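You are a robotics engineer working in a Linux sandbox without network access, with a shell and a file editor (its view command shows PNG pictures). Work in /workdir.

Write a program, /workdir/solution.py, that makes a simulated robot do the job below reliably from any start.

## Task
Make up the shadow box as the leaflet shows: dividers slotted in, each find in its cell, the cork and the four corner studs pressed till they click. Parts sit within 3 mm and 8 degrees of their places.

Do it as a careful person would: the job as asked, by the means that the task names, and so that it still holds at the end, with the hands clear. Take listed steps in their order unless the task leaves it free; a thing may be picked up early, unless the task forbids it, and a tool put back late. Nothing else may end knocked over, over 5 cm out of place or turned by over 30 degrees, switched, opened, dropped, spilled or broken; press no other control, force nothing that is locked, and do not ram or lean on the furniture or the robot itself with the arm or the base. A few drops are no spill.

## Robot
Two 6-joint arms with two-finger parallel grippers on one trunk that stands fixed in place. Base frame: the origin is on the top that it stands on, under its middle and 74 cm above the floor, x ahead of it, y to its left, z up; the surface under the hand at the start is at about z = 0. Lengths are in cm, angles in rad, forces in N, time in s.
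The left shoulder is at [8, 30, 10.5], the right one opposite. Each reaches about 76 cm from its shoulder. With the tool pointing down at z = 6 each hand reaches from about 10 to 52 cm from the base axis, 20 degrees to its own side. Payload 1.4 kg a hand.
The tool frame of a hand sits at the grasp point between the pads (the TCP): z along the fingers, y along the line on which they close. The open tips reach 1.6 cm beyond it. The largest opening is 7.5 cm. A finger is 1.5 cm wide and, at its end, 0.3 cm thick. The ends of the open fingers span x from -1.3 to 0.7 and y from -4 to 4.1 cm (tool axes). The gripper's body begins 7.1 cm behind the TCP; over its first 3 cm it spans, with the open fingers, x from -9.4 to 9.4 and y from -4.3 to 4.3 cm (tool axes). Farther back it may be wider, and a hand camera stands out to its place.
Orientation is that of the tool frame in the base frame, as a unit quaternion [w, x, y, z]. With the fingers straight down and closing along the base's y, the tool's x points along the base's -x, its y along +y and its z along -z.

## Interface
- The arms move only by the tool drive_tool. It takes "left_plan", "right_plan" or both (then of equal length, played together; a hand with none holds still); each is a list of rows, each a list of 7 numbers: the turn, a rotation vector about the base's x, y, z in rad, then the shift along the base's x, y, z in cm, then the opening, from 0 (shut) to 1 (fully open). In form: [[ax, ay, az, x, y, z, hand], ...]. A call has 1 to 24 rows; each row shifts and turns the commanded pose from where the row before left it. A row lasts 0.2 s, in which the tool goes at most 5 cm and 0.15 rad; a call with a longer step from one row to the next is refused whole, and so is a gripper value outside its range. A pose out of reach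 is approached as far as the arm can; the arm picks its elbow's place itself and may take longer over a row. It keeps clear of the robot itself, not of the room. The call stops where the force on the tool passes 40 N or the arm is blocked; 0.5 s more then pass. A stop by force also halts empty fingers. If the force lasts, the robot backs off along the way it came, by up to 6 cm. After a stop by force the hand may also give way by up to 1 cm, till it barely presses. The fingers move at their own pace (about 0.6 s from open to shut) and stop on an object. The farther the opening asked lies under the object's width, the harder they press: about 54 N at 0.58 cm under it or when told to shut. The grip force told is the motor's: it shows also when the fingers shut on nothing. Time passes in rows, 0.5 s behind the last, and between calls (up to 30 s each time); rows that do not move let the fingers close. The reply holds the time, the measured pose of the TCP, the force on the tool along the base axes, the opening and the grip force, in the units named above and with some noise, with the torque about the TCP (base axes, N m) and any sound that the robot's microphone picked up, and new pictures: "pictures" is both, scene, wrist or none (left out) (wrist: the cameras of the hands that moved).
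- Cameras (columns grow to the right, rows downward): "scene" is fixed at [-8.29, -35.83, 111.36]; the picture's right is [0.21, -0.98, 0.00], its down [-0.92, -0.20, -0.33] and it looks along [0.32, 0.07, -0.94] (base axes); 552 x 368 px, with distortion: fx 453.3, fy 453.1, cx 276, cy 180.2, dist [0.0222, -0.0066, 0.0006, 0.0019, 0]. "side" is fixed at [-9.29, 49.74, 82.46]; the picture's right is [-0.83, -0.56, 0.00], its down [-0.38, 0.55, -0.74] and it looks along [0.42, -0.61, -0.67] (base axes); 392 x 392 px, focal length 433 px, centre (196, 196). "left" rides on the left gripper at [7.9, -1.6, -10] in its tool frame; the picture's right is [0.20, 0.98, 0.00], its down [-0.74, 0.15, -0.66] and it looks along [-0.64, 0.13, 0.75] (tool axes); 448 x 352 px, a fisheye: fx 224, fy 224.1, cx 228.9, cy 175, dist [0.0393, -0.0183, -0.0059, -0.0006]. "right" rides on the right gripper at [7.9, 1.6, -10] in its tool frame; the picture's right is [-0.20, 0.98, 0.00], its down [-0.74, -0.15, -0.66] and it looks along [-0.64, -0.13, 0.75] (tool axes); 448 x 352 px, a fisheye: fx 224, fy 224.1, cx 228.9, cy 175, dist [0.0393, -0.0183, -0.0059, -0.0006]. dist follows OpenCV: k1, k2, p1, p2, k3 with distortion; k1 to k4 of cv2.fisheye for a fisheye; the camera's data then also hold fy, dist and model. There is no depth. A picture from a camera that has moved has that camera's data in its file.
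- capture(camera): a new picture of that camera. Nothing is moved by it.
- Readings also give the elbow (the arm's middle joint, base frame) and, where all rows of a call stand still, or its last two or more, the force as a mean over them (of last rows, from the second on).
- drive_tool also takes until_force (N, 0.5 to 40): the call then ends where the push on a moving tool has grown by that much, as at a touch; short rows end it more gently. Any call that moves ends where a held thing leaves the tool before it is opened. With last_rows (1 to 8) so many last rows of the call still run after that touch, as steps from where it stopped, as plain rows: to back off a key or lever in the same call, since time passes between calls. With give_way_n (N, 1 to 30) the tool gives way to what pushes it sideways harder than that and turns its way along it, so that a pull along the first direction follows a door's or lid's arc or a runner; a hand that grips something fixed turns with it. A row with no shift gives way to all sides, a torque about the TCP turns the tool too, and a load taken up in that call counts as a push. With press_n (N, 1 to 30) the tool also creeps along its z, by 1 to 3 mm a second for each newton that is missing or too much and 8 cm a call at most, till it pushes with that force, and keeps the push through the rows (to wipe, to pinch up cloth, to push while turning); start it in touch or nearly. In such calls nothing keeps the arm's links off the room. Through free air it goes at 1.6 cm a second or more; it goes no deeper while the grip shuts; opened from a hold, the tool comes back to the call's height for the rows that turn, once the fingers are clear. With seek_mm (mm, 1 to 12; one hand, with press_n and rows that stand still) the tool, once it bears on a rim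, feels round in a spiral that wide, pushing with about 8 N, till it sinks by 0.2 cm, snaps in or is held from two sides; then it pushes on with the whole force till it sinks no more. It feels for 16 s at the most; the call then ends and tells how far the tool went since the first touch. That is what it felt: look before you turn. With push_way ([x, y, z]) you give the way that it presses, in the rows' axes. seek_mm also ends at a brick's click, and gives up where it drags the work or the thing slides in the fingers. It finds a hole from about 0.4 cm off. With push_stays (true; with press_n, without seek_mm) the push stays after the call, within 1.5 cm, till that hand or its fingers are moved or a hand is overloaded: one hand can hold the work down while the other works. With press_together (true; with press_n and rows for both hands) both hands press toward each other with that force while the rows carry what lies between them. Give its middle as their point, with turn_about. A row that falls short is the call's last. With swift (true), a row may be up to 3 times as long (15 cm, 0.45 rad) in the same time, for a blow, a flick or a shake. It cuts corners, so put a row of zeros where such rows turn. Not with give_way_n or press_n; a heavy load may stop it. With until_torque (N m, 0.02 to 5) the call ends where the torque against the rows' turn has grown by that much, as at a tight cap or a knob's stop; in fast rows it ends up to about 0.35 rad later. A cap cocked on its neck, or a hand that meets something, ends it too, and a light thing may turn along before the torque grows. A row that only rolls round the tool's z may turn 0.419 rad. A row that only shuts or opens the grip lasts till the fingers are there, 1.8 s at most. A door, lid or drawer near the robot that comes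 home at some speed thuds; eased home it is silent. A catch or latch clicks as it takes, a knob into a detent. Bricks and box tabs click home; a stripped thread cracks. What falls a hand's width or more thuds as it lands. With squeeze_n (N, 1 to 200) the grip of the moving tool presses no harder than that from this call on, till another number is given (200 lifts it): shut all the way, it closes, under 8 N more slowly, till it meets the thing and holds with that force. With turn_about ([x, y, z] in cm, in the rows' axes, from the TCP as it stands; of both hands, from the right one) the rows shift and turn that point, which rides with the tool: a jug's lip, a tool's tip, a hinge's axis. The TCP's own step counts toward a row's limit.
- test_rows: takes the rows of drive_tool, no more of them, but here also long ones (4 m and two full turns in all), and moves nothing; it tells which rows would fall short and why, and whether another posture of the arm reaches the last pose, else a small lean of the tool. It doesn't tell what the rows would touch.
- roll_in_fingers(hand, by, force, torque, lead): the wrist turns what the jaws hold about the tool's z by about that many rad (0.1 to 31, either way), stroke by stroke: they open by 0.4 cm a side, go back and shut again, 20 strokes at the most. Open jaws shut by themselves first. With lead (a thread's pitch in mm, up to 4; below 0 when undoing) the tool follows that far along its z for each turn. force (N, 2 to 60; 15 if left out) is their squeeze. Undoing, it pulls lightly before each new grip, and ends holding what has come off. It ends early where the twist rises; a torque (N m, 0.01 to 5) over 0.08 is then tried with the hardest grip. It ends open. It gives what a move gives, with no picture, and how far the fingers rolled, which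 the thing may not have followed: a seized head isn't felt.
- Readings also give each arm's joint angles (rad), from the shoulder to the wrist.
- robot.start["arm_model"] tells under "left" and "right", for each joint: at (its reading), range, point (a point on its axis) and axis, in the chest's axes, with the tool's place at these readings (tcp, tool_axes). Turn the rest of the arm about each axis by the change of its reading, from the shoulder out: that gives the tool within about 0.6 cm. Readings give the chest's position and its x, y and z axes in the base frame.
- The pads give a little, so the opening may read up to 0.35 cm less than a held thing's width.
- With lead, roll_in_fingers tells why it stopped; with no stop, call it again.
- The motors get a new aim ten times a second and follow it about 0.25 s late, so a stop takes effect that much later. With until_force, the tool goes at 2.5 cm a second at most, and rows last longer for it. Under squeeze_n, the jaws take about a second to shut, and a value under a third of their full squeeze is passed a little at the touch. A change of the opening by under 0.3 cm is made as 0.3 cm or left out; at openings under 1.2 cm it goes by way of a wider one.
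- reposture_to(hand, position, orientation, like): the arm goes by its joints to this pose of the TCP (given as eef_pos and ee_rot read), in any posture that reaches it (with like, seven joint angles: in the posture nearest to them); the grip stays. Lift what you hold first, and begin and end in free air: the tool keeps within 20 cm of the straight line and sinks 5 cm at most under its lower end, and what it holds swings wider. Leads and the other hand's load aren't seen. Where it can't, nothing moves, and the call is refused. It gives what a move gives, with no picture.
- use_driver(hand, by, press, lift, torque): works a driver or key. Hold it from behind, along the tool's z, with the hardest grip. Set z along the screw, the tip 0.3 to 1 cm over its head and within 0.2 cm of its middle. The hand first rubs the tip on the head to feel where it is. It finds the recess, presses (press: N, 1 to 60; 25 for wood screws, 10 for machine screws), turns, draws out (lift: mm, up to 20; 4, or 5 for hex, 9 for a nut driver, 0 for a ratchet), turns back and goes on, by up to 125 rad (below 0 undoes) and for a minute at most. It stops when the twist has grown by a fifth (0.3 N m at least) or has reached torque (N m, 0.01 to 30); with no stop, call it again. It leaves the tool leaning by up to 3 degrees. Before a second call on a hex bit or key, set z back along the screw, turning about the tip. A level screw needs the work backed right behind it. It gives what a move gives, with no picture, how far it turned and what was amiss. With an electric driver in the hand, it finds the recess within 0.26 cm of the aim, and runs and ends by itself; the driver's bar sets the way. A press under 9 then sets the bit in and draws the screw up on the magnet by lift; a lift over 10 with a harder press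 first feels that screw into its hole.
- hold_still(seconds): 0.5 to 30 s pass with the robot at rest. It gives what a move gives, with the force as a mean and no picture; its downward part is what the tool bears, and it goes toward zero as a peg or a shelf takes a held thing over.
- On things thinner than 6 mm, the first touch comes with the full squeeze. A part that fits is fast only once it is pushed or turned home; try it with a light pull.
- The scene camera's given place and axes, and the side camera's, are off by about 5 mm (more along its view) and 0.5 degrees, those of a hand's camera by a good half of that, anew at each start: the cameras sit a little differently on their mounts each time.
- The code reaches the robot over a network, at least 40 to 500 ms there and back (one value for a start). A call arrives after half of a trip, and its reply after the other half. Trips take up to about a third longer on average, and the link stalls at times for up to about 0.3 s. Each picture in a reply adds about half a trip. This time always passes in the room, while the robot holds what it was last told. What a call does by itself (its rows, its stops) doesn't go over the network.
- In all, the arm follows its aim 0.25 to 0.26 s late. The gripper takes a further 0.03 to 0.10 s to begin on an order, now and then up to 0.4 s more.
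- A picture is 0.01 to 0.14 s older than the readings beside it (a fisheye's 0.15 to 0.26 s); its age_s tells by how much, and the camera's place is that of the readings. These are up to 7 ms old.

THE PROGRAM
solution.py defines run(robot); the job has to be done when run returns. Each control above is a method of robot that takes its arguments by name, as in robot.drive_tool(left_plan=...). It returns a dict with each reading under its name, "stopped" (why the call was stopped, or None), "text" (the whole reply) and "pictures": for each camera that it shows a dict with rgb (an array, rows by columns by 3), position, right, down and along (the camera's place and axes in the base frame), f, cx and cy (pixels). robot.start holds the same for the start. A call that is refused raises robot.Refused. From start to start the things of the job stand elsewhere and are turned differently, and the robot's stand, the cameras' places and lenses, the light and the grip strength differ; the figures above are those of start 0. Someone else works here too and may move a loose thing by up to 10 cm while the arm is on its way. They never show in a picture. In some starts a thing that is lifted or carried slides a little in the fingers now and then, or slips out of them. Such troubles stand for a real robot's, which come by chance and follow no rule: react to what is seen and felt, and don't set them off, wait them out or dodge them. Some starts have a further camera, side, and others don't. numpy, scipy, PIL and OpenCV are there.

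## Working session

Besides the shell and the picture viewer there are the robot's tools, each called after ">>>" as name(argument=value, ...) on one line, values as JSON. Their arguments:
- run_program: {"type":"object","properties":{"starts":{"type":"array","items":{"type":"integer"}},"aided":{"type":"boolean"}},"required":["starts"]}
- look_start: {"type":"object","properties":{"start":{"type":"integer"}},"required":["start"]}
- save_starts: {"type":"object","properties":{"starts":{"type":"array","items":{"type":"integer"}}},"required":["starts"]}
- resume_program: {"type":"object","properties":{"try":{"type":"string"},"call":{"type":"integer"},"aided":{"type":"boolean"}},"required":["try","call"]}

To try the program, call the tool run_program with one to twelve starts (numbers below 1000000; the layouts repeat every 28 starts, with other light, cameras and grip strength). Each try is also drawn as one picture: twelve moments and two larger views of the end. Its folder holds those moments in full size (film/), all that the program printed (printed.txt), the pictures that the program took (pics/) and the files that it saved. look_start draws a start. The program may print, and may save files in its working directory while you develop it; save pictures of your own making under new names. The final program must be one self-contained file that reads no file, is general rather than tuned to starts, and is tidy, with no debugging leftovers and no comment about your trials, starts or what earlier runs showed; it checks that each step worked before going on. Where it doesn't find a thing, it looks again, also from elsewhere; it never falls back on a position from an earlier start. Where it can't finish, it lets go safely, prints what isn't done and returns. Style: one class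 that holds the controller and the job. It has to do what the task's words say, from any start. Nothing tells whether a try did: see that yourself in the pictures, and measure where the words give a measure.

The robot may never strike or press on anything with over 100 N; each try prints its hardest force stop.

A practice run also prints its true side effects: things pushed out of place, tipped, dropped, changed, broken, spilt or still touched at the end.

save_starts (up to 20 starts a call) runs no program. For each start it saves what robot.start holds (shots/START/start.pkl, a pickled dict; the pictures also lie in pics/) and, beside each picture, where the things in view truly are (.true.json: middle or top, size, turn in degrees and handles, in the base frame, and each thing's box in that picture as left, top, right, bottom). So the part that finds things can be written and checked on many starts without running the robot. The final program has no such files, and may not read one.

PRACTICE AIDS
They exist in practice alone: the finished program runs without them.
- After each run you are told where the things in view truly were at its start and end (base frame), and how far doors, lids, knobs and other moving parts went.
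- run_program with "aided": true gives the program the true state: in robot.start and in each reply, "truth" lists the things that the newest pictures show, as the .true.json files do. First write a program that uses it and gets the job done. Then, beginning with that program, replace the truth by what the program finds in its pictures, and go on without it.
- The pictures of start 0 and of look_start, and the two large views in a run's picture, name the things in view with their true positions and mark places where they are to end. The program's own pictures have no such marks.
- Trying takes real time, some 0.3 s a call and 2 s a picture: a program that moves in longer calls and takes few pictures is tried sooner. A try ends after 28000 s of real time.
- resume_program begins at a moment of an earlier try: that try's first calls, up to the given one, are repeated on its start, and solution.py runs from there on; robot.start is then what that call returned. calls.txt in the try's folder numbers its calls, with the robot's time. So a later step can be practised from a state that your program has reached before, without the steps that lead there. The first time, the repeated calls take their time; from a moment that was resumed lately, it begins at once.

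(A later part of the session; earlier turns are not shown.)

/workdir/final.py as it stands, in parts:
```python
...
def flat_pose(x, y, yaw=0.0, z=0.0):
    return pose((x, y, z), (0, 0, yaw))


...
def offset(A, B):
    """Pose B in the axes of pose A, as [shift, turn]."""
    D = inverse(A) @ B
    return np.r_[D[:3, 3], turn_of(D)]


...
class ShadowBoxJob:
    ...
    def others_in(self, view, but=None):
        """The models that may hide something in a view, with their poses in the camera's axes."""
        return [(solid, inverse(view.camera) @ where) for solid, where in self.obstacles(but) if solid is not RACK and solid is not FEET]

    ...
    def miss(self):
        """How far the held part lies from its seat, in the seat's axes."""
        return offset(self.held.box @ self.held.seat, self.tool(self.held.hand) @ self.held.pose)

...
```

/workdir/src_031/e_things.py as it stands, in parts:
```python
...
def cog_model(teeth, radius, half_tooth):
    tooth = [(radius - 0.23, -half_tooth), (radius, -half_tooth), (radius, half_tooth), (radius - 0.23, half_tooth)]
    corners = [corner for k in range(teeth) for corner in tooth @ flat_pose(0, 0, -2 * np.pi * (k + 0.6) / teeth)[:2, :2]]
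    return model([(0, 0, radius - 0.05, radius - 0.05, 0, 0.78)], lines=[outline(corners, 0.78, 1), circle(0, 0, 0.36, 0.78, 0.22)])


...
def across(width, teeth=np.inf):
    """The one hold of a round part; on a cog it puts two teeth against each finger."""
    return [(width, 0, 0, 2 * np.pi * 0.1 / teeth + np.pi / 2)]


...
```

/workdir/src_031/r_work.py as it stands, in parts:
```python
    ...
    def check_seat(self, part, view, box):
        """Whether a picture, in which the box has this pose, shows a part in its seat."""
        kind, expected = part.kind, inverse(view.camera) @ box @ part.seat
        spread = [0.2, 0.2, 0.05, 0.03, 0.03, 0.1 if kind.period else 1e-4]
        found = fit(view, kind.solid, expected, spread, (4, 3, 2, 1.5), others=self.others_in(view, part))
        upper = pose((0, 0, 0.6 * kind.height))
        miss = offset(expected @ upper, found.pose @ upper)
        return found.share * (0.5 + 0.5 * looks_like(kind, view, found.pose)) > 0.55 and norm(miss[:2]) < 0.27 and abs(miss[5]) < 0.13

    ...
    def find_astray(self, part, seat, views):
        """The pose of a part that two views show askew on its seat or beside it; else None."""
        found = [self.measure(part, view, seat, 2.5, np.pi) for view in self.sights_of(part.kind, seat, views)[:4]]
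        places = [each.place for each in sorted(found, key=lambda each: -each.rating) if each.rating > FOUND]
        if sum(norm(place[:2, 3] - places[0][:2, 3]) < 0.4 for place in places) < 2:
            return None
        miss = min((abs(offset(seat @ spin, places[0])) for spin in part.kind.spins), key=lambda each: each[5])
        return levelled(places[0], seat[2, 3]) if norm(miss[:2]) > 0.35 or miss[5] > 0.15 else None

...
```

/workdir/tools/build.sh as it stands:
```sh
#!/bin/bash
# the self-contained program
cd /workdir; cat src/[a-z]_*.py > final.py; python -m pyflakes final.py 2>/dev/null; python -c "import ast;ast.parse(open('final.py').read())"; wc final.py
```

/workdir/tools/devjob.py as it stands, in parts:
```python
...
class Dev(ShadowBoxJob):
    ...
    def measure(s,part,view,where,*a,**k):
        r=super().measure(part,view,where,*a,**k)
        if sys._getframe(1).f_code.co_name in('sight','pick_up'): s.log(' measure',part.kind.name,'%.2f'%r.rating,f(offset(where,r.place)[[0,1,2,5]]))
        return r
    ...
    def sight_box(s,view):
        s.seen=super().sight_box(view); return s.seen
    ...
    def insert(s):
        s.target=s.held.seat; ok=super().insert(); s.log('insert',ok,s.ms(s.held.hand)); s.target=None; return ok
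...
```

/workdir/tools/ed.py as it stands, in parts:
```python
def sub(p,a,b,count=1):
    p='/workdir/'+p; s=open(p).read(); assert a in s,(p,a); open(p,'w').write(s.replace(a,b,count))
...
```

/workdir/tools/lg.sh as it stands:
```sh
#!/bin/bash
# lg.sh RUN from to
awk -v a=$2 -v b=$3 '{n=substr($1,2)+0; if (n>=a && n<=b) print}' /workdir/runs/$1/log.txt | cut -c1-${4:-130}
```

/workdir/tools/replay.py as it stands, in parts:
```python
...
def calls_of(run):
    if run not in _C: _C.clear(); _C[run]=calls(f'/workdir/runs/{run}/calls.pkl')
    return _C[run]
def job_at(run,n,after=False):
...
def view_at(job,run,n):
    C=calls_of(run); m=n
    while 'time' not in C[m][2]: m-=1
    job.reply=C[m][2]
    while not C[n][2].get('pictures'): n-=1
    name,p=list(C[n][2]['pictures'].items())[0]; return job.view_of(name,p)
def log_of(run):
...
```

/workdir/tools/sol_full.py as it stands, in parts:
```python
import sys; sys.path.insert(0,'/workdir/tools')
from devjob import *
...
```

View /workdir/runs/031_start154/film.png

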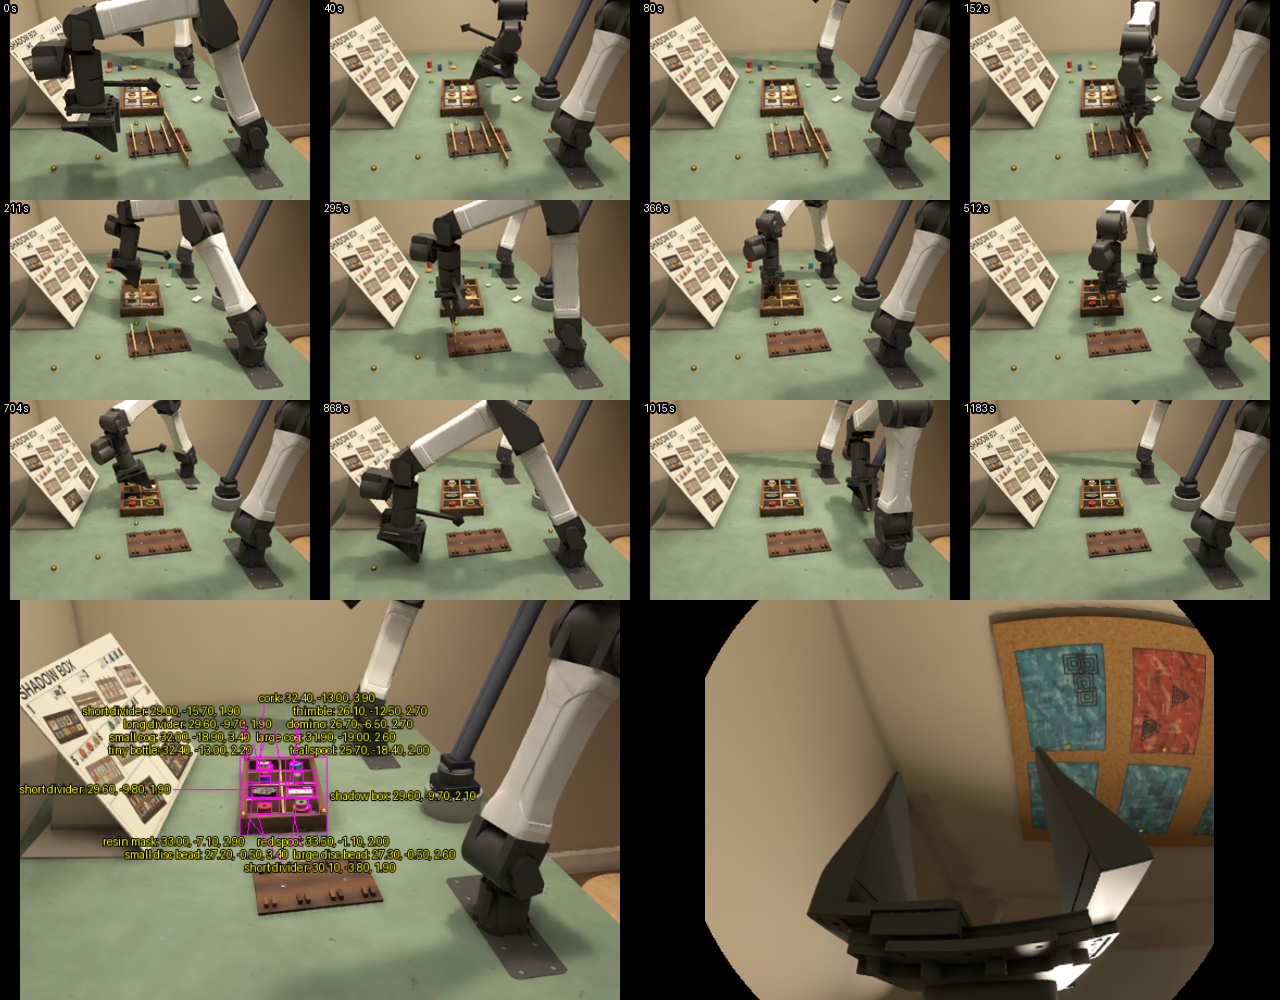

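```bash
cd /workdir && cat tools/leafmoved.py; grep -n "small cog" runs/031_start154/log.txt | cut -c1-140; tools/lg.sh 031_start154 580 612 140 | grep -v "box share" | tail -32
```

```text
# leafmoved.py RUN : first and last film frames overlaid (what moved shows coloured)
import sys,glob,cv2,numpy as np
ims=[]
for d in sorted(glob.glob(f'/workdir/runs/{sys.argv[1]}_start*'),key=lambda d:int(d.split('start')[1])):
    F=sorted(glob.glob(d+'/film/*.png'))
    if not F: continue
    a,b=(cv2.imread(f,0) for f in (F[0],F[-1])); im=cv2.resize(np.dstack([a,a,b]),(330,220),interpolation=cv2.INTER_AREA); cv2.putText(im,d.split('start')[1],(3,14),0,.5,(255,255,255),1); ims.append(im)
while len(ims)%4: ims.append(ims[0]*0)
cv2.imwrite('/workdir/v/a.png',np.vstack([np.hstack(ims[i:i+4]) for i in range(0,len(ims),4)]))
275:#293 t582 PLAN small cog right lean 0  cost 0.9 w2.2/4.2 lead 0 gap 1.7 from [15 -20] to [30 -20] 
276:#295 t586  measure small cog 0.85 [0.25 0.03 0.01 0.03]
297:#311 t613 UNSEEN small cog rating 0.32 share 0.32 n 15 [0.08 0.04 -0.00] [-1 9 4]
299:#313 t616 UNSEEN small cog rating 0.81 share 0.81 n 38 [0.05 0.01 0.01] [15 -17 -161]
301:#315 t622 UNSEEN small cog rating 0.73 share 0.73 n 32 [0.01 -0.04 0.01] [6 -17 -163]
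304:#317 t628 UNSEEN small cog rating 0.77 share 0.77 n 34 [-0.03 -0.00 0.01] [20 2 -173]
306:#319 t633 UNSEEN small cog rating 0.67 share 0.67 n 29 [-0.02 0.05 0.01] [24 -6 -165]
308:#323 t644 SEATED small cog rating 0.73 share 0.73 n 29 [-0.03 0.02 0.00] [7 2 -123]
574:#562 t1071 UNSEEN small cog rating 0.38 share 0.38 n 17 [-0.07 0.15 0.00] [-5 1 -4]
583:#564 t1075 UNSEEN small cog rating 0.79 share 0.79 n 37 [0.05 0.01 0.01] [19 -15 -153]
587:#566 t1080 UNSEEN small cog rating 0.73 share 0.73 n 32 [0.01 -0.04 0.01] [6 -14 -163]
592:#568 t1086 UNSEEN small cog rating 0.75 share 0.75 n 32 [-0.05 0.01 0.01] [15 2 -162]
596:#570 t1092 UNSEEN small cog rating 0.76 share 0.76 n 34 [-0.01 0.05 0.01] [26 -2 -165]
599:#574 t1104 UNSEEN small cog rating 0.53 share 0.53 n 24 [0.01 0.13 0.00] [-4 -3 -28]
601:#576 t1108 UNSEEN small cog rating 0.36 share 0.36 n 12 [0.06 0.03 0.01] [-0 5 9]
603:#578 t1112 UNSEEN small cog rating 0.82 share 0.82 n 36 [-0.01 0.00 0.00] [9 -13 -141]
605:#580 t1118 UNSEEN small cog rating 0.83 share 0.83 n 39 [-0.02 0.02 0.00] [15 -3 -140]
606:#580 t1118 MISPLACED small cog [30.17 -19.47 2.89]
607:#580 t1118 PLAN small cog right lean 0  cost 1.6 w2.2/4.2 lead 0 gap 15.8 from [30 -19] to [30 -19] 
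608:#585 t1131  measure small cog 0.75 [-0.09 0.11 0.04 0.01]
627:#601 t1156 SEATED small cog rating 0.82 share 0.82 n 37 [-0.02 0.09 0.02] [17 10 -33]
638:#602 t1156 SEATED small cog rating 0.84 share 0.84 n 37 [-0.02 0.09 0.02] [17 9 -33]
#596 t1149  settle True n 1 err [-0.02 -0.04 -0.03] miss [0.05 0.02 1.44] 2
#597 t1151  glide lower_to  err [-0.06 -0.00 0.04] F [0 -0 1] miss [0.06 -0.04 0.46] 3
#598 t1152  glide work_in 3 err [0.01 -0.03 0.31] F [-1 1 7] miss [0.00 0.03 -0.03] 1
#598 t1152 insert True miss [0.00 0.03 -0.03] 1
#599 t1154  glide ease  err [-0.01 -0.05 0.09] F [1 1 2] 
#601 t1156  glide rise  err [-0.12 -0.06 -0.53] F [-1 -0 -3] 
#601 t1156 SEATED small cog rating 0.82 share 0.82 n 37 [-0.02 0.09 0.02] [17 10 -33]
#601 t1156 FINAL
#602 t1156 SEATED long divider rating 0.92 share 0.92 n 68 [0.00 -0.02 0.01] [6 -1 1]
#602 t1156 SEATED short divider rating 0.86 share 0.86 n 31 [-0.00 -0.13 -0.00] [4 1 -2]
#602 t1156 SEATED short divider rating 0.83 share 0.83 n 24 [-0.00 -0.12 -0.01] [15 1 -4]
#602 t1156 SEATED short divider rating 0.95 share 0.95 n 40 [-0.00 -0.02 0.00] [10 3 -0]
#602 t1156 SEATED cork rating 0.56 share 0.92 n 12 [0.12 -0.07 -0.01] [8 3 -0]
#602 t1156 SEATED teal spool rating 0.83 share 0.83 n 85 [0.00 0.05 -0.01] [10 10 -0]
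#602 t1156 SEATED red spool rating 0.86 share 0.86 n 80 [0.10 -0.03 -0.00] [14 34 -0]
#602 t1156 SEATED small bead rating 0.86 share 0.86 n 30 [-0.06 0.02 0.02] [1 37 -0]
#602 t1156 SEATED small cog rating 0.84 share 0.84 n 37 [-0.02 0.09 0.02] [17 9 -33]
#602 t1156 SEATED thimble rating 0.85 share 0.85 n 36 [0.00 -0.04 0.01] [-11 24 0]
#602 t1156 SEATED domino rating 0.99 share 0.99 n 97 [-0.00 -0.03 0.02] [-1 33 -1]
#602 t1156 SEATED mask rating 0.63 share 0.63 n 72 [-0.02 0.10 0.01] [2 -4 3]
#602 t1156 UNSEEN corner stud rating 0.00 share 0.00 n 0 [0.00 0.00 0.00] [0 0 0]
#602 t1156 UNSEEN corner stud rating 0.00 share 0.00 n 0 [0.00 0.00 0.00] [0 0 0]
#602 t1156 SEATED corner stud rating 0.94 share 0.94 n 17 [0.00 -0.01 -0.00] [0 2 0]
#602 t1156 UNSEEN corner stud rating 0.00 share 0.00 n 0 [0.00 0.00 0.00] [0 0 0]
#604 t1160 SEATED corner stud rating 0.78 share 0.78 n 14 [-0.25 0.08 -0.02] [0 -1 0]
#604 t1160 UNSEEN corner stud rating 0.00 share 0.00 n 0 [0.00 0.00 0.00] [0 0 0]
#604 t1160 UNSEEN corner stud rating 0.00 share 0.00 n 0 [0.00 0.00 0.00] [0 0 0]
#606 t1166 UNSEEN corner stud rating 0.00 share 0.00 n 0 [0.00 0.00 0.00] [0 0 0]
#606 t1166 SEATED corner stud rating 1.00 share 1.00 n 17 [-0.06 0.01 0.00] [0 -1 0]
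#608 t1172 UNSEEN corner stud rating 0.00 share 0.00 n 0 [0.00 0.00 0.00] [0 0 0]
#610 t1177 SEATED corner stud rating 1.00 share 1.00 n 19 [-0.09 0.01 0.01] [-0 -0 -0]
#612 t1182 cpu 118.159836 mem 352852
```

```bash
cd /workdir && python tools/leafmoved.py 031; tools/lg.sh 031_start154 293 311 140 | grep -v "box share" | cut -c1-130; echo; tools/lg.sh 031_start157 324 350 140 | grep -v "box share"| cut -c1-130;  grep "small cog" runs/031_start157/log.txt | tail -3
```

```text
#293 t582  glide rise  err [-0.02 -0.10 -0.62] F [-0 0 -0] 
#293 t582 SEATED small bead rating 0.68 share 0.68 n 32 [0.03 0.06 0.02] [20 13 -0]
#293 t582 PLAN small cog right lean 0  cost 0.9 w2.2/4.2 lead 0 gap 1.7 from [15 -20] to [30 -20] 
#295 t586  measure small cog 0.85 [0.25 0.03 0.01 0.03]
#296 t588  settle True n 1 err [-0.12 -0.09 -0.03] 
#297 t590  glide feel_table  err [-0.01 0.11 0.53] F [-1 -0 8] 
#297 t590  table -0.02
#299 t594  settle True n 2 err [-0.03 -0.03 -0.01] 
#300 t596  close True 2.16 25.4 [0.00 -0.06 0.11]
#301 t597  glide rise  err [-0.03 -0.10 -0.26] F [1 1 0] 
#301 t597  held merit 0.62 [-0.02 -0.00 -0.00] [0 0 9]  
#301 t597 pick True
#303 t601  held merit 0.80 [-0.01 -0.00 -0.00] [2 -0 9]  
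#304 t603  settle True n 1 err [0.03 0.06 0.13] miss [-0.06 -0.04 1.75] 3
#305 t603  held merit 0.80 [-0.01 -0.00 -0.00] [2 0 -1]  miss [-0.07 0.01 1.76] 1
#306 t606  settle True n 1 err [0.00 -0.01 0.00] miss [-0.00 0.01 1.47] -5
#307 t608  glide lower_to  err [-0.01 -0.08 -0.06] F [-1 -1 -1] miss [0.06 0.05 0.36] 1
#308 t609  glide work_in 3 err [-0.02 -0.01 0.37] F [2 0 11] miss [0.02 -0.01 -0.07] 1
#308 t609 insert True miss [0.02 -0.01 -0.07] 1
#309 t610  glide ease  err [-0.01 -0.05 0.10] F [2 1 2] 
#311 t613  glide rise  err [-0.15 -0.06 -0.42] F [-2 -1 -1] 
#311 t613 UNSEEN small cog rating 0.32 share 0.32 n 15 [0.08 0.04 -0.00] [-1 9 4]

#324 t676  glide rise  err [-0.01 0.03 -0.04] F [-2 -1 -0] 
#324 t676 SEATED small bead rating 0.81 share 0.81 n 48 [0.02 -0.00 0.02] [20 1 0]
#324 t676 PLAN small cog left lean 20  cost 1.5 w2.2/4.2 lead 0 gap 16.7 from [45 13] to [32 -13] 
#328 t686  measure small cog 0.96 [-0.17 -0.15 -0.03 0.00]
#328 t686  measure corner stud 1.00 [-0.07 -0.32 0.01 0.00]
#330 t690  settle True n 2 err [0.01 0.06 -0.11] 
#331 t692  glide feel_table  err [0.05 0.06 0.31] F [-0 -0 4] 
#331 t692  table -0.24
#332 t694  settle True n 1 err [-0.01 0.02 -0.03] 
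#333 t697  close True 2.18 26.1 [-0.00 0.00 0.13]
#334 t699  glide rise  err [-0.05 0.07 -0.85] F [-1 -0 -1] 
#334 t699  held merit 0.74 [-0.01 -0.00 0.01] [1 3 -5]  
#334 t699 pick True
#336 t702  held merit 0.77 [-0.03 0.01 0.01] [-0 3 1]  
#338 t707  settle True n 2 err [-0.02 0.03 -0.19] miss [0.04 0.01 1.43] 0
#339 t707  held merit 0.50 0.46 [0.29 0.01 -0.11] [-0 1 -8]  miss [0.31 0.12 1.39] -9
#340 t710  settle True n 1 err [-0.05 -0.00 -0.06] miss [0.01 0.05 1.41] 0
#341 t712  glide lower_to  err [0.11 0.00 0.55] F [1 -1 1] miss [-0.03 -0.10 0.97] 2
#342 t714  glide work_in 3 err [-0.01 0.11 -0.21] F [1 -1 2] miss [0.12 -0.00 -0.04] -8
#342 t714 insert True miss [0.12 -0.00 -0.04] -8
#343 t715  glide ease  err [-0.00 -0.05 0.09] F [1 -3 0] 
#345 t718  glide rise  err [0.22 0.00 0.40] F [-2 2 -0] 
#345 t718 UNSEEN small cog rating 0.51 share 0.51 n 23 [0.06 0.15 0.01] [2 -0 -27]
#347 t722 UNSEEN small cog rating 0.50 share 0.50 n 22 [0.02 0.18 0.01] [-0 -6 -4]
#349 t729 UNSEEN small cog rating 0.98 share 0.98 n 41 [0.01 0.03 0.01] [16 -6 -183]
#554 t1144 UNSEEN small cog rating 0.39 share 0.39 n 17 [0.07 -0.10 -0.00] [3 -0 -36]
#556 t1148 UNSEEN small cog rating 0.49 share 0.49 n 21 [0.01 0.13 0.00] [-3 -3 -43]
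#558 t1154 SEATED small cog rating 0.67 share 0.67 n 31 [-0.01 -0.02 -0.00] [-0 4 112]
```

View /workdir/v/a.png

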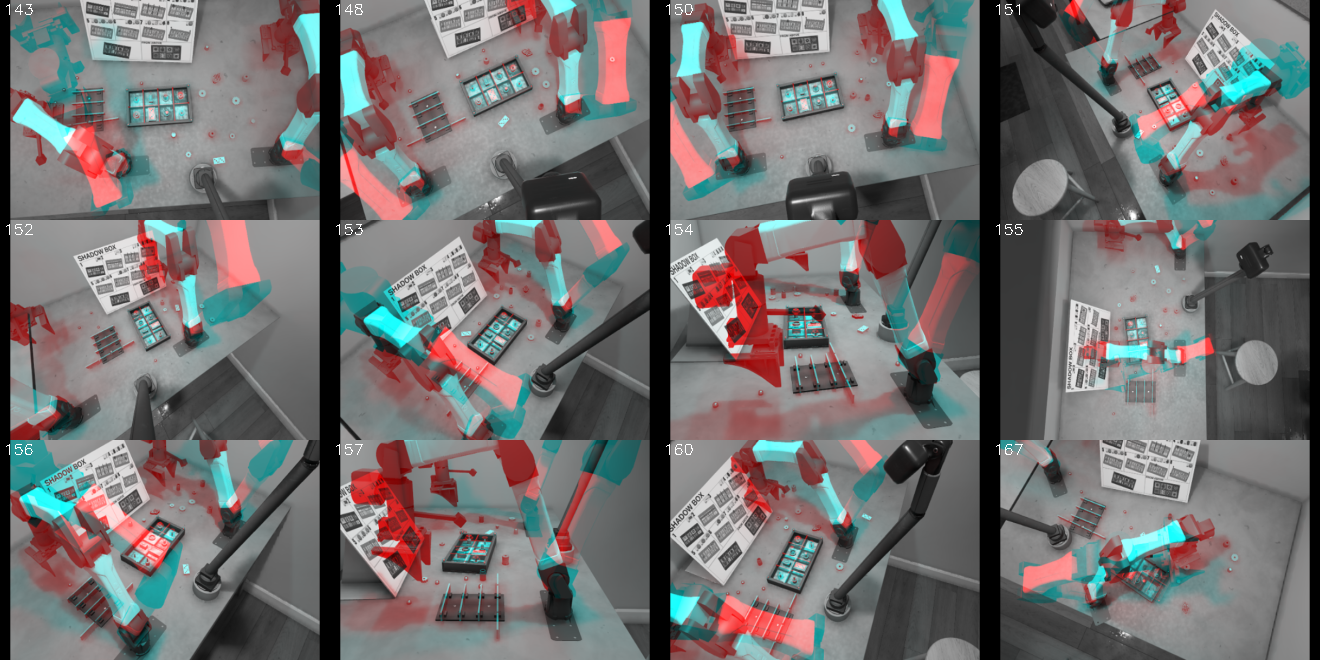

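```bash
cd /workdir && cat tools/show.py | head -30; NOBOX=1 python tools/show.py 031_start154 5 32 4 301 303 305 313 && cp v/a.png v/b.png && BARE=1 NOBOX=1 python tools/show.py 031_start154 5 32 4 301 303 305 313 && python -c "
import cv2,numpy as np
a,b=cv2.imread('v/a.png'),cv2.imread('v/b.png'); cv2.imwrite('v/a.png',np.vstack([a,b]))"
```

```text
# show.py RUN out.png scale half n1 n2 ... : pictures of calls with the logged fits
from dev import *
def fits(run):
    try: return calls(f'/workdir/runs/{run}/fits.pkl')
    except FileNotFoundError: return []
def picture(C,n):
    while not C[n][2].get('pictures'): n-=1
    return list(C[n][2]['pictures'].items())[0]
def shown(run,ns,s,half,box=True,marks=True):
    C=calls(f'/workdir/runs/{run}/calls.pkl'); F=fits(run); out=[]
    for n in ns:
        name,p=picture(C,n); v=Record(image=p['rgb'].astype(np.float32),lens=lens_of(p)); v.clear=np.full(v.image.shape[:2],255,np.uint8)
        im=cv2.resize(bgr(v),None,fx=s,fy=s,interpolation=cv2.INTER_CUBIC); c=project(v.lens,inverse(CAMERA[name])[:3,3]+[0,0,0]) if name in HANDS else (200,180)
        c=project(v.lens,apply(inverse(CAMERA[name]),[0,0,1.8]))
        for m,nm,hand,gr,items in F:
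            if m==n and marks:
                v.clear=clear_pixels(v.lens,np.eye(4),np.empty((0,4)),gr)
                for it,col in zip(items,[(255,255,0),(0,255,255)]):
                    if it and not hasattr(it[0],'contents'): it[0].contents=()
                    if it and (box or col[0]): draw(v,it[0],it[1],s,it[2],im,col,r=9)
                if nm=='seated': c=project(v.lens,items[0][1][:3,3])
        im=crop(im,c,s,half) if half else im[::-1,::-1].copy()
        cv2.putText(im,str(n),(3,14),0,.5,(255,255,255),1); out.append(im)
    return out
if __name__=='__main__':
    run,s,half,cols=sys.argv[1],float(sys.argv[2]),int(sys.argv[3]),int(sys.argv[4])
    ims=shown(run,[int(a) for a in sys.argv[5:]],s,half,box=not os.environ.get('NOBOX'),marks=not os.environ.get('BARE'))
    while len(ims)%cols: ims.append(ims[0]*0)
    cv2.imwrite('/workdir/v/a.png',np.vstack([np.hstack(ims[i:i+cols]) for i in range(0,len(ims),cols)]))
```

View /workdir/v/a.png

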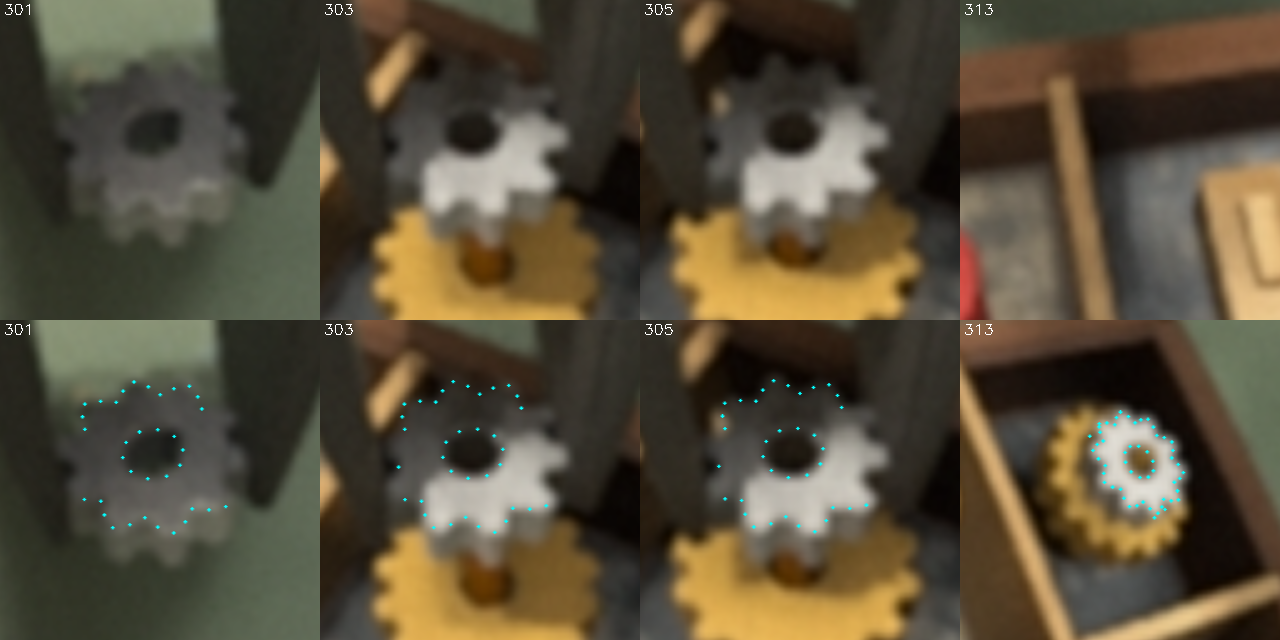

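```bash
cd /workdir && cat > /tmp/w/e5.py <<'EOF'
import sys; sys.path.insert(0,'/workdir/tools')
from ed import *
sub('src/e_things.py','(k + 0.6) / teeth','(k + 0.69) / teeth')
sub('src/e_things.py','2 * np.pi * 0.1 / teeth','2 * np.pi * 0.19 / teeth')
sub('src/r_work.py','''        found = fit(view, kind.solid, expected, spread, (4, 3, 2, 1.5), others=self.others_in(view, part))
''','''        starts = [expected @ flat_pose(0, 0, kind.period * share) for share in ((0, -0.3, 0.3) if 0 < kind.period < 1 else (0,))]
        found = max((fit(view, kind.solid, expected, spread, (4, 3, 2, 1.5), start, self.others_in(view, part)) for start in starts),
                    key=lambda each: each.share)
''')
sub('src/r_work.py','abs(miss[5]) < 0.13','abs(miss[5]) < 0.11')
sub('src/r_work.py','norm(miss[:2]) > 0.35 or miss[5] > 0.15','norm(miss[:2]) > 0.35 or miss[5] > 0.12')
EOF
python /tmp/w/e5.py; cat > /tmp/w/t13.py <<'EOF'
import sys; sys.path.insert(0,'/workdir/tools')
from replay import *
# final cog yaw by vision with the new model against the truth
T={'143':(-41,15,-90),'152':(73,-77,-2),'160':(-168,50,-90),'148':(36,-130,-90),'151':(58,-98,-94),'153':(112,124,-90),'155':(174,-120,-81),'156':(41,20,-86),'157':(-73,-3,-97)}
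for s,(L,S,B) in T.items():
    run='031_start'+s; n0=[n for n,t,k,h in log_of(run) if t.startswith('FINAL')][-1]
    job=job_at(run,n0+1); C=calls_of(run); part=[p for p in job.parts if p.kind.name=='small cog'][0]; out=[]
    for n in range(n0,len(C)):
        if C[n][2].get('pictures'):
            v=view_at(job,run,n); box=job.sight_box(v)
            if box is None: continue
            m=job.measure(part,v,box@part.seat,0.3,np.pi)
            if m.rating>0.5: out.append('%5.1f%s'%((offset(box@part.seat,m.place)[5]/DEG+18)%36-18,'+' if job.check_seat(part,v,box) else '-'))
    print(s,'truth %5.1f'%((S-B+18)%36-18),*out,flush=True)
EOF
python /tmp/w/t13.py
```

```text
143 truth  -3.0  -3.4+  -3.5+  -3.5+  -2.4+  -3.6+
152 truth  -3.0  -3.5+  -3.2+  -2.4+  -4.0+
160 truth  -4.0  -5.0+  -5.0+  -5.4+
148 truth  -4.0  -5.0+  -5.1+  -4.4+  -3.8+  -5.2+  -5.3+  -5.1+  -3.8+
151 truth  -4.0  -4.3+  -4.2+  -3.8+  -3.3+
153 truth  -2.0  -2.1+  -2.4+  -2.6+  -2.5+
155 truth  -3.0  -3.5+  -3.5+  -3.9+  -4.5+  -4.4+
156 truth  -2.0  -2.8+  -2.6+  -2.2+  -2.1+  -2.1+
157 truth -14.0 -14.6- -14.6- -14.9- -14.7-
```

```bash
cd /workdir && sed -i 's/(k + 0.69) \/ teeth/(k + 0.7) \/ teeth/; s/2 \* np.pi \* 0.19 \/ teeth/2 * np.pi * 0.2 \/ teeth/' src/e_things.py && grep -n "teeth" src/e_things.py | cut -c1-170 && tools/build.sh
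```

```text
101:def cog_model(teeth, radius, half_tooth):
103:    corners = [corner for k in range(teeth) for corner in tooth @ flat_pose(0, 0, -2 * np.pi * (k + 0.7) / teeth)[:2, :2]]
164:def across(width, teeth=np.inf):
165:    """The one hold of a round part; on a cog it puts two teeth against each finger."""
166:    return [(width, 0, 0, 2 * np.pi * 0.2 / teeth + np.pi / 2)]
  2148  15161 118103 final.py
```

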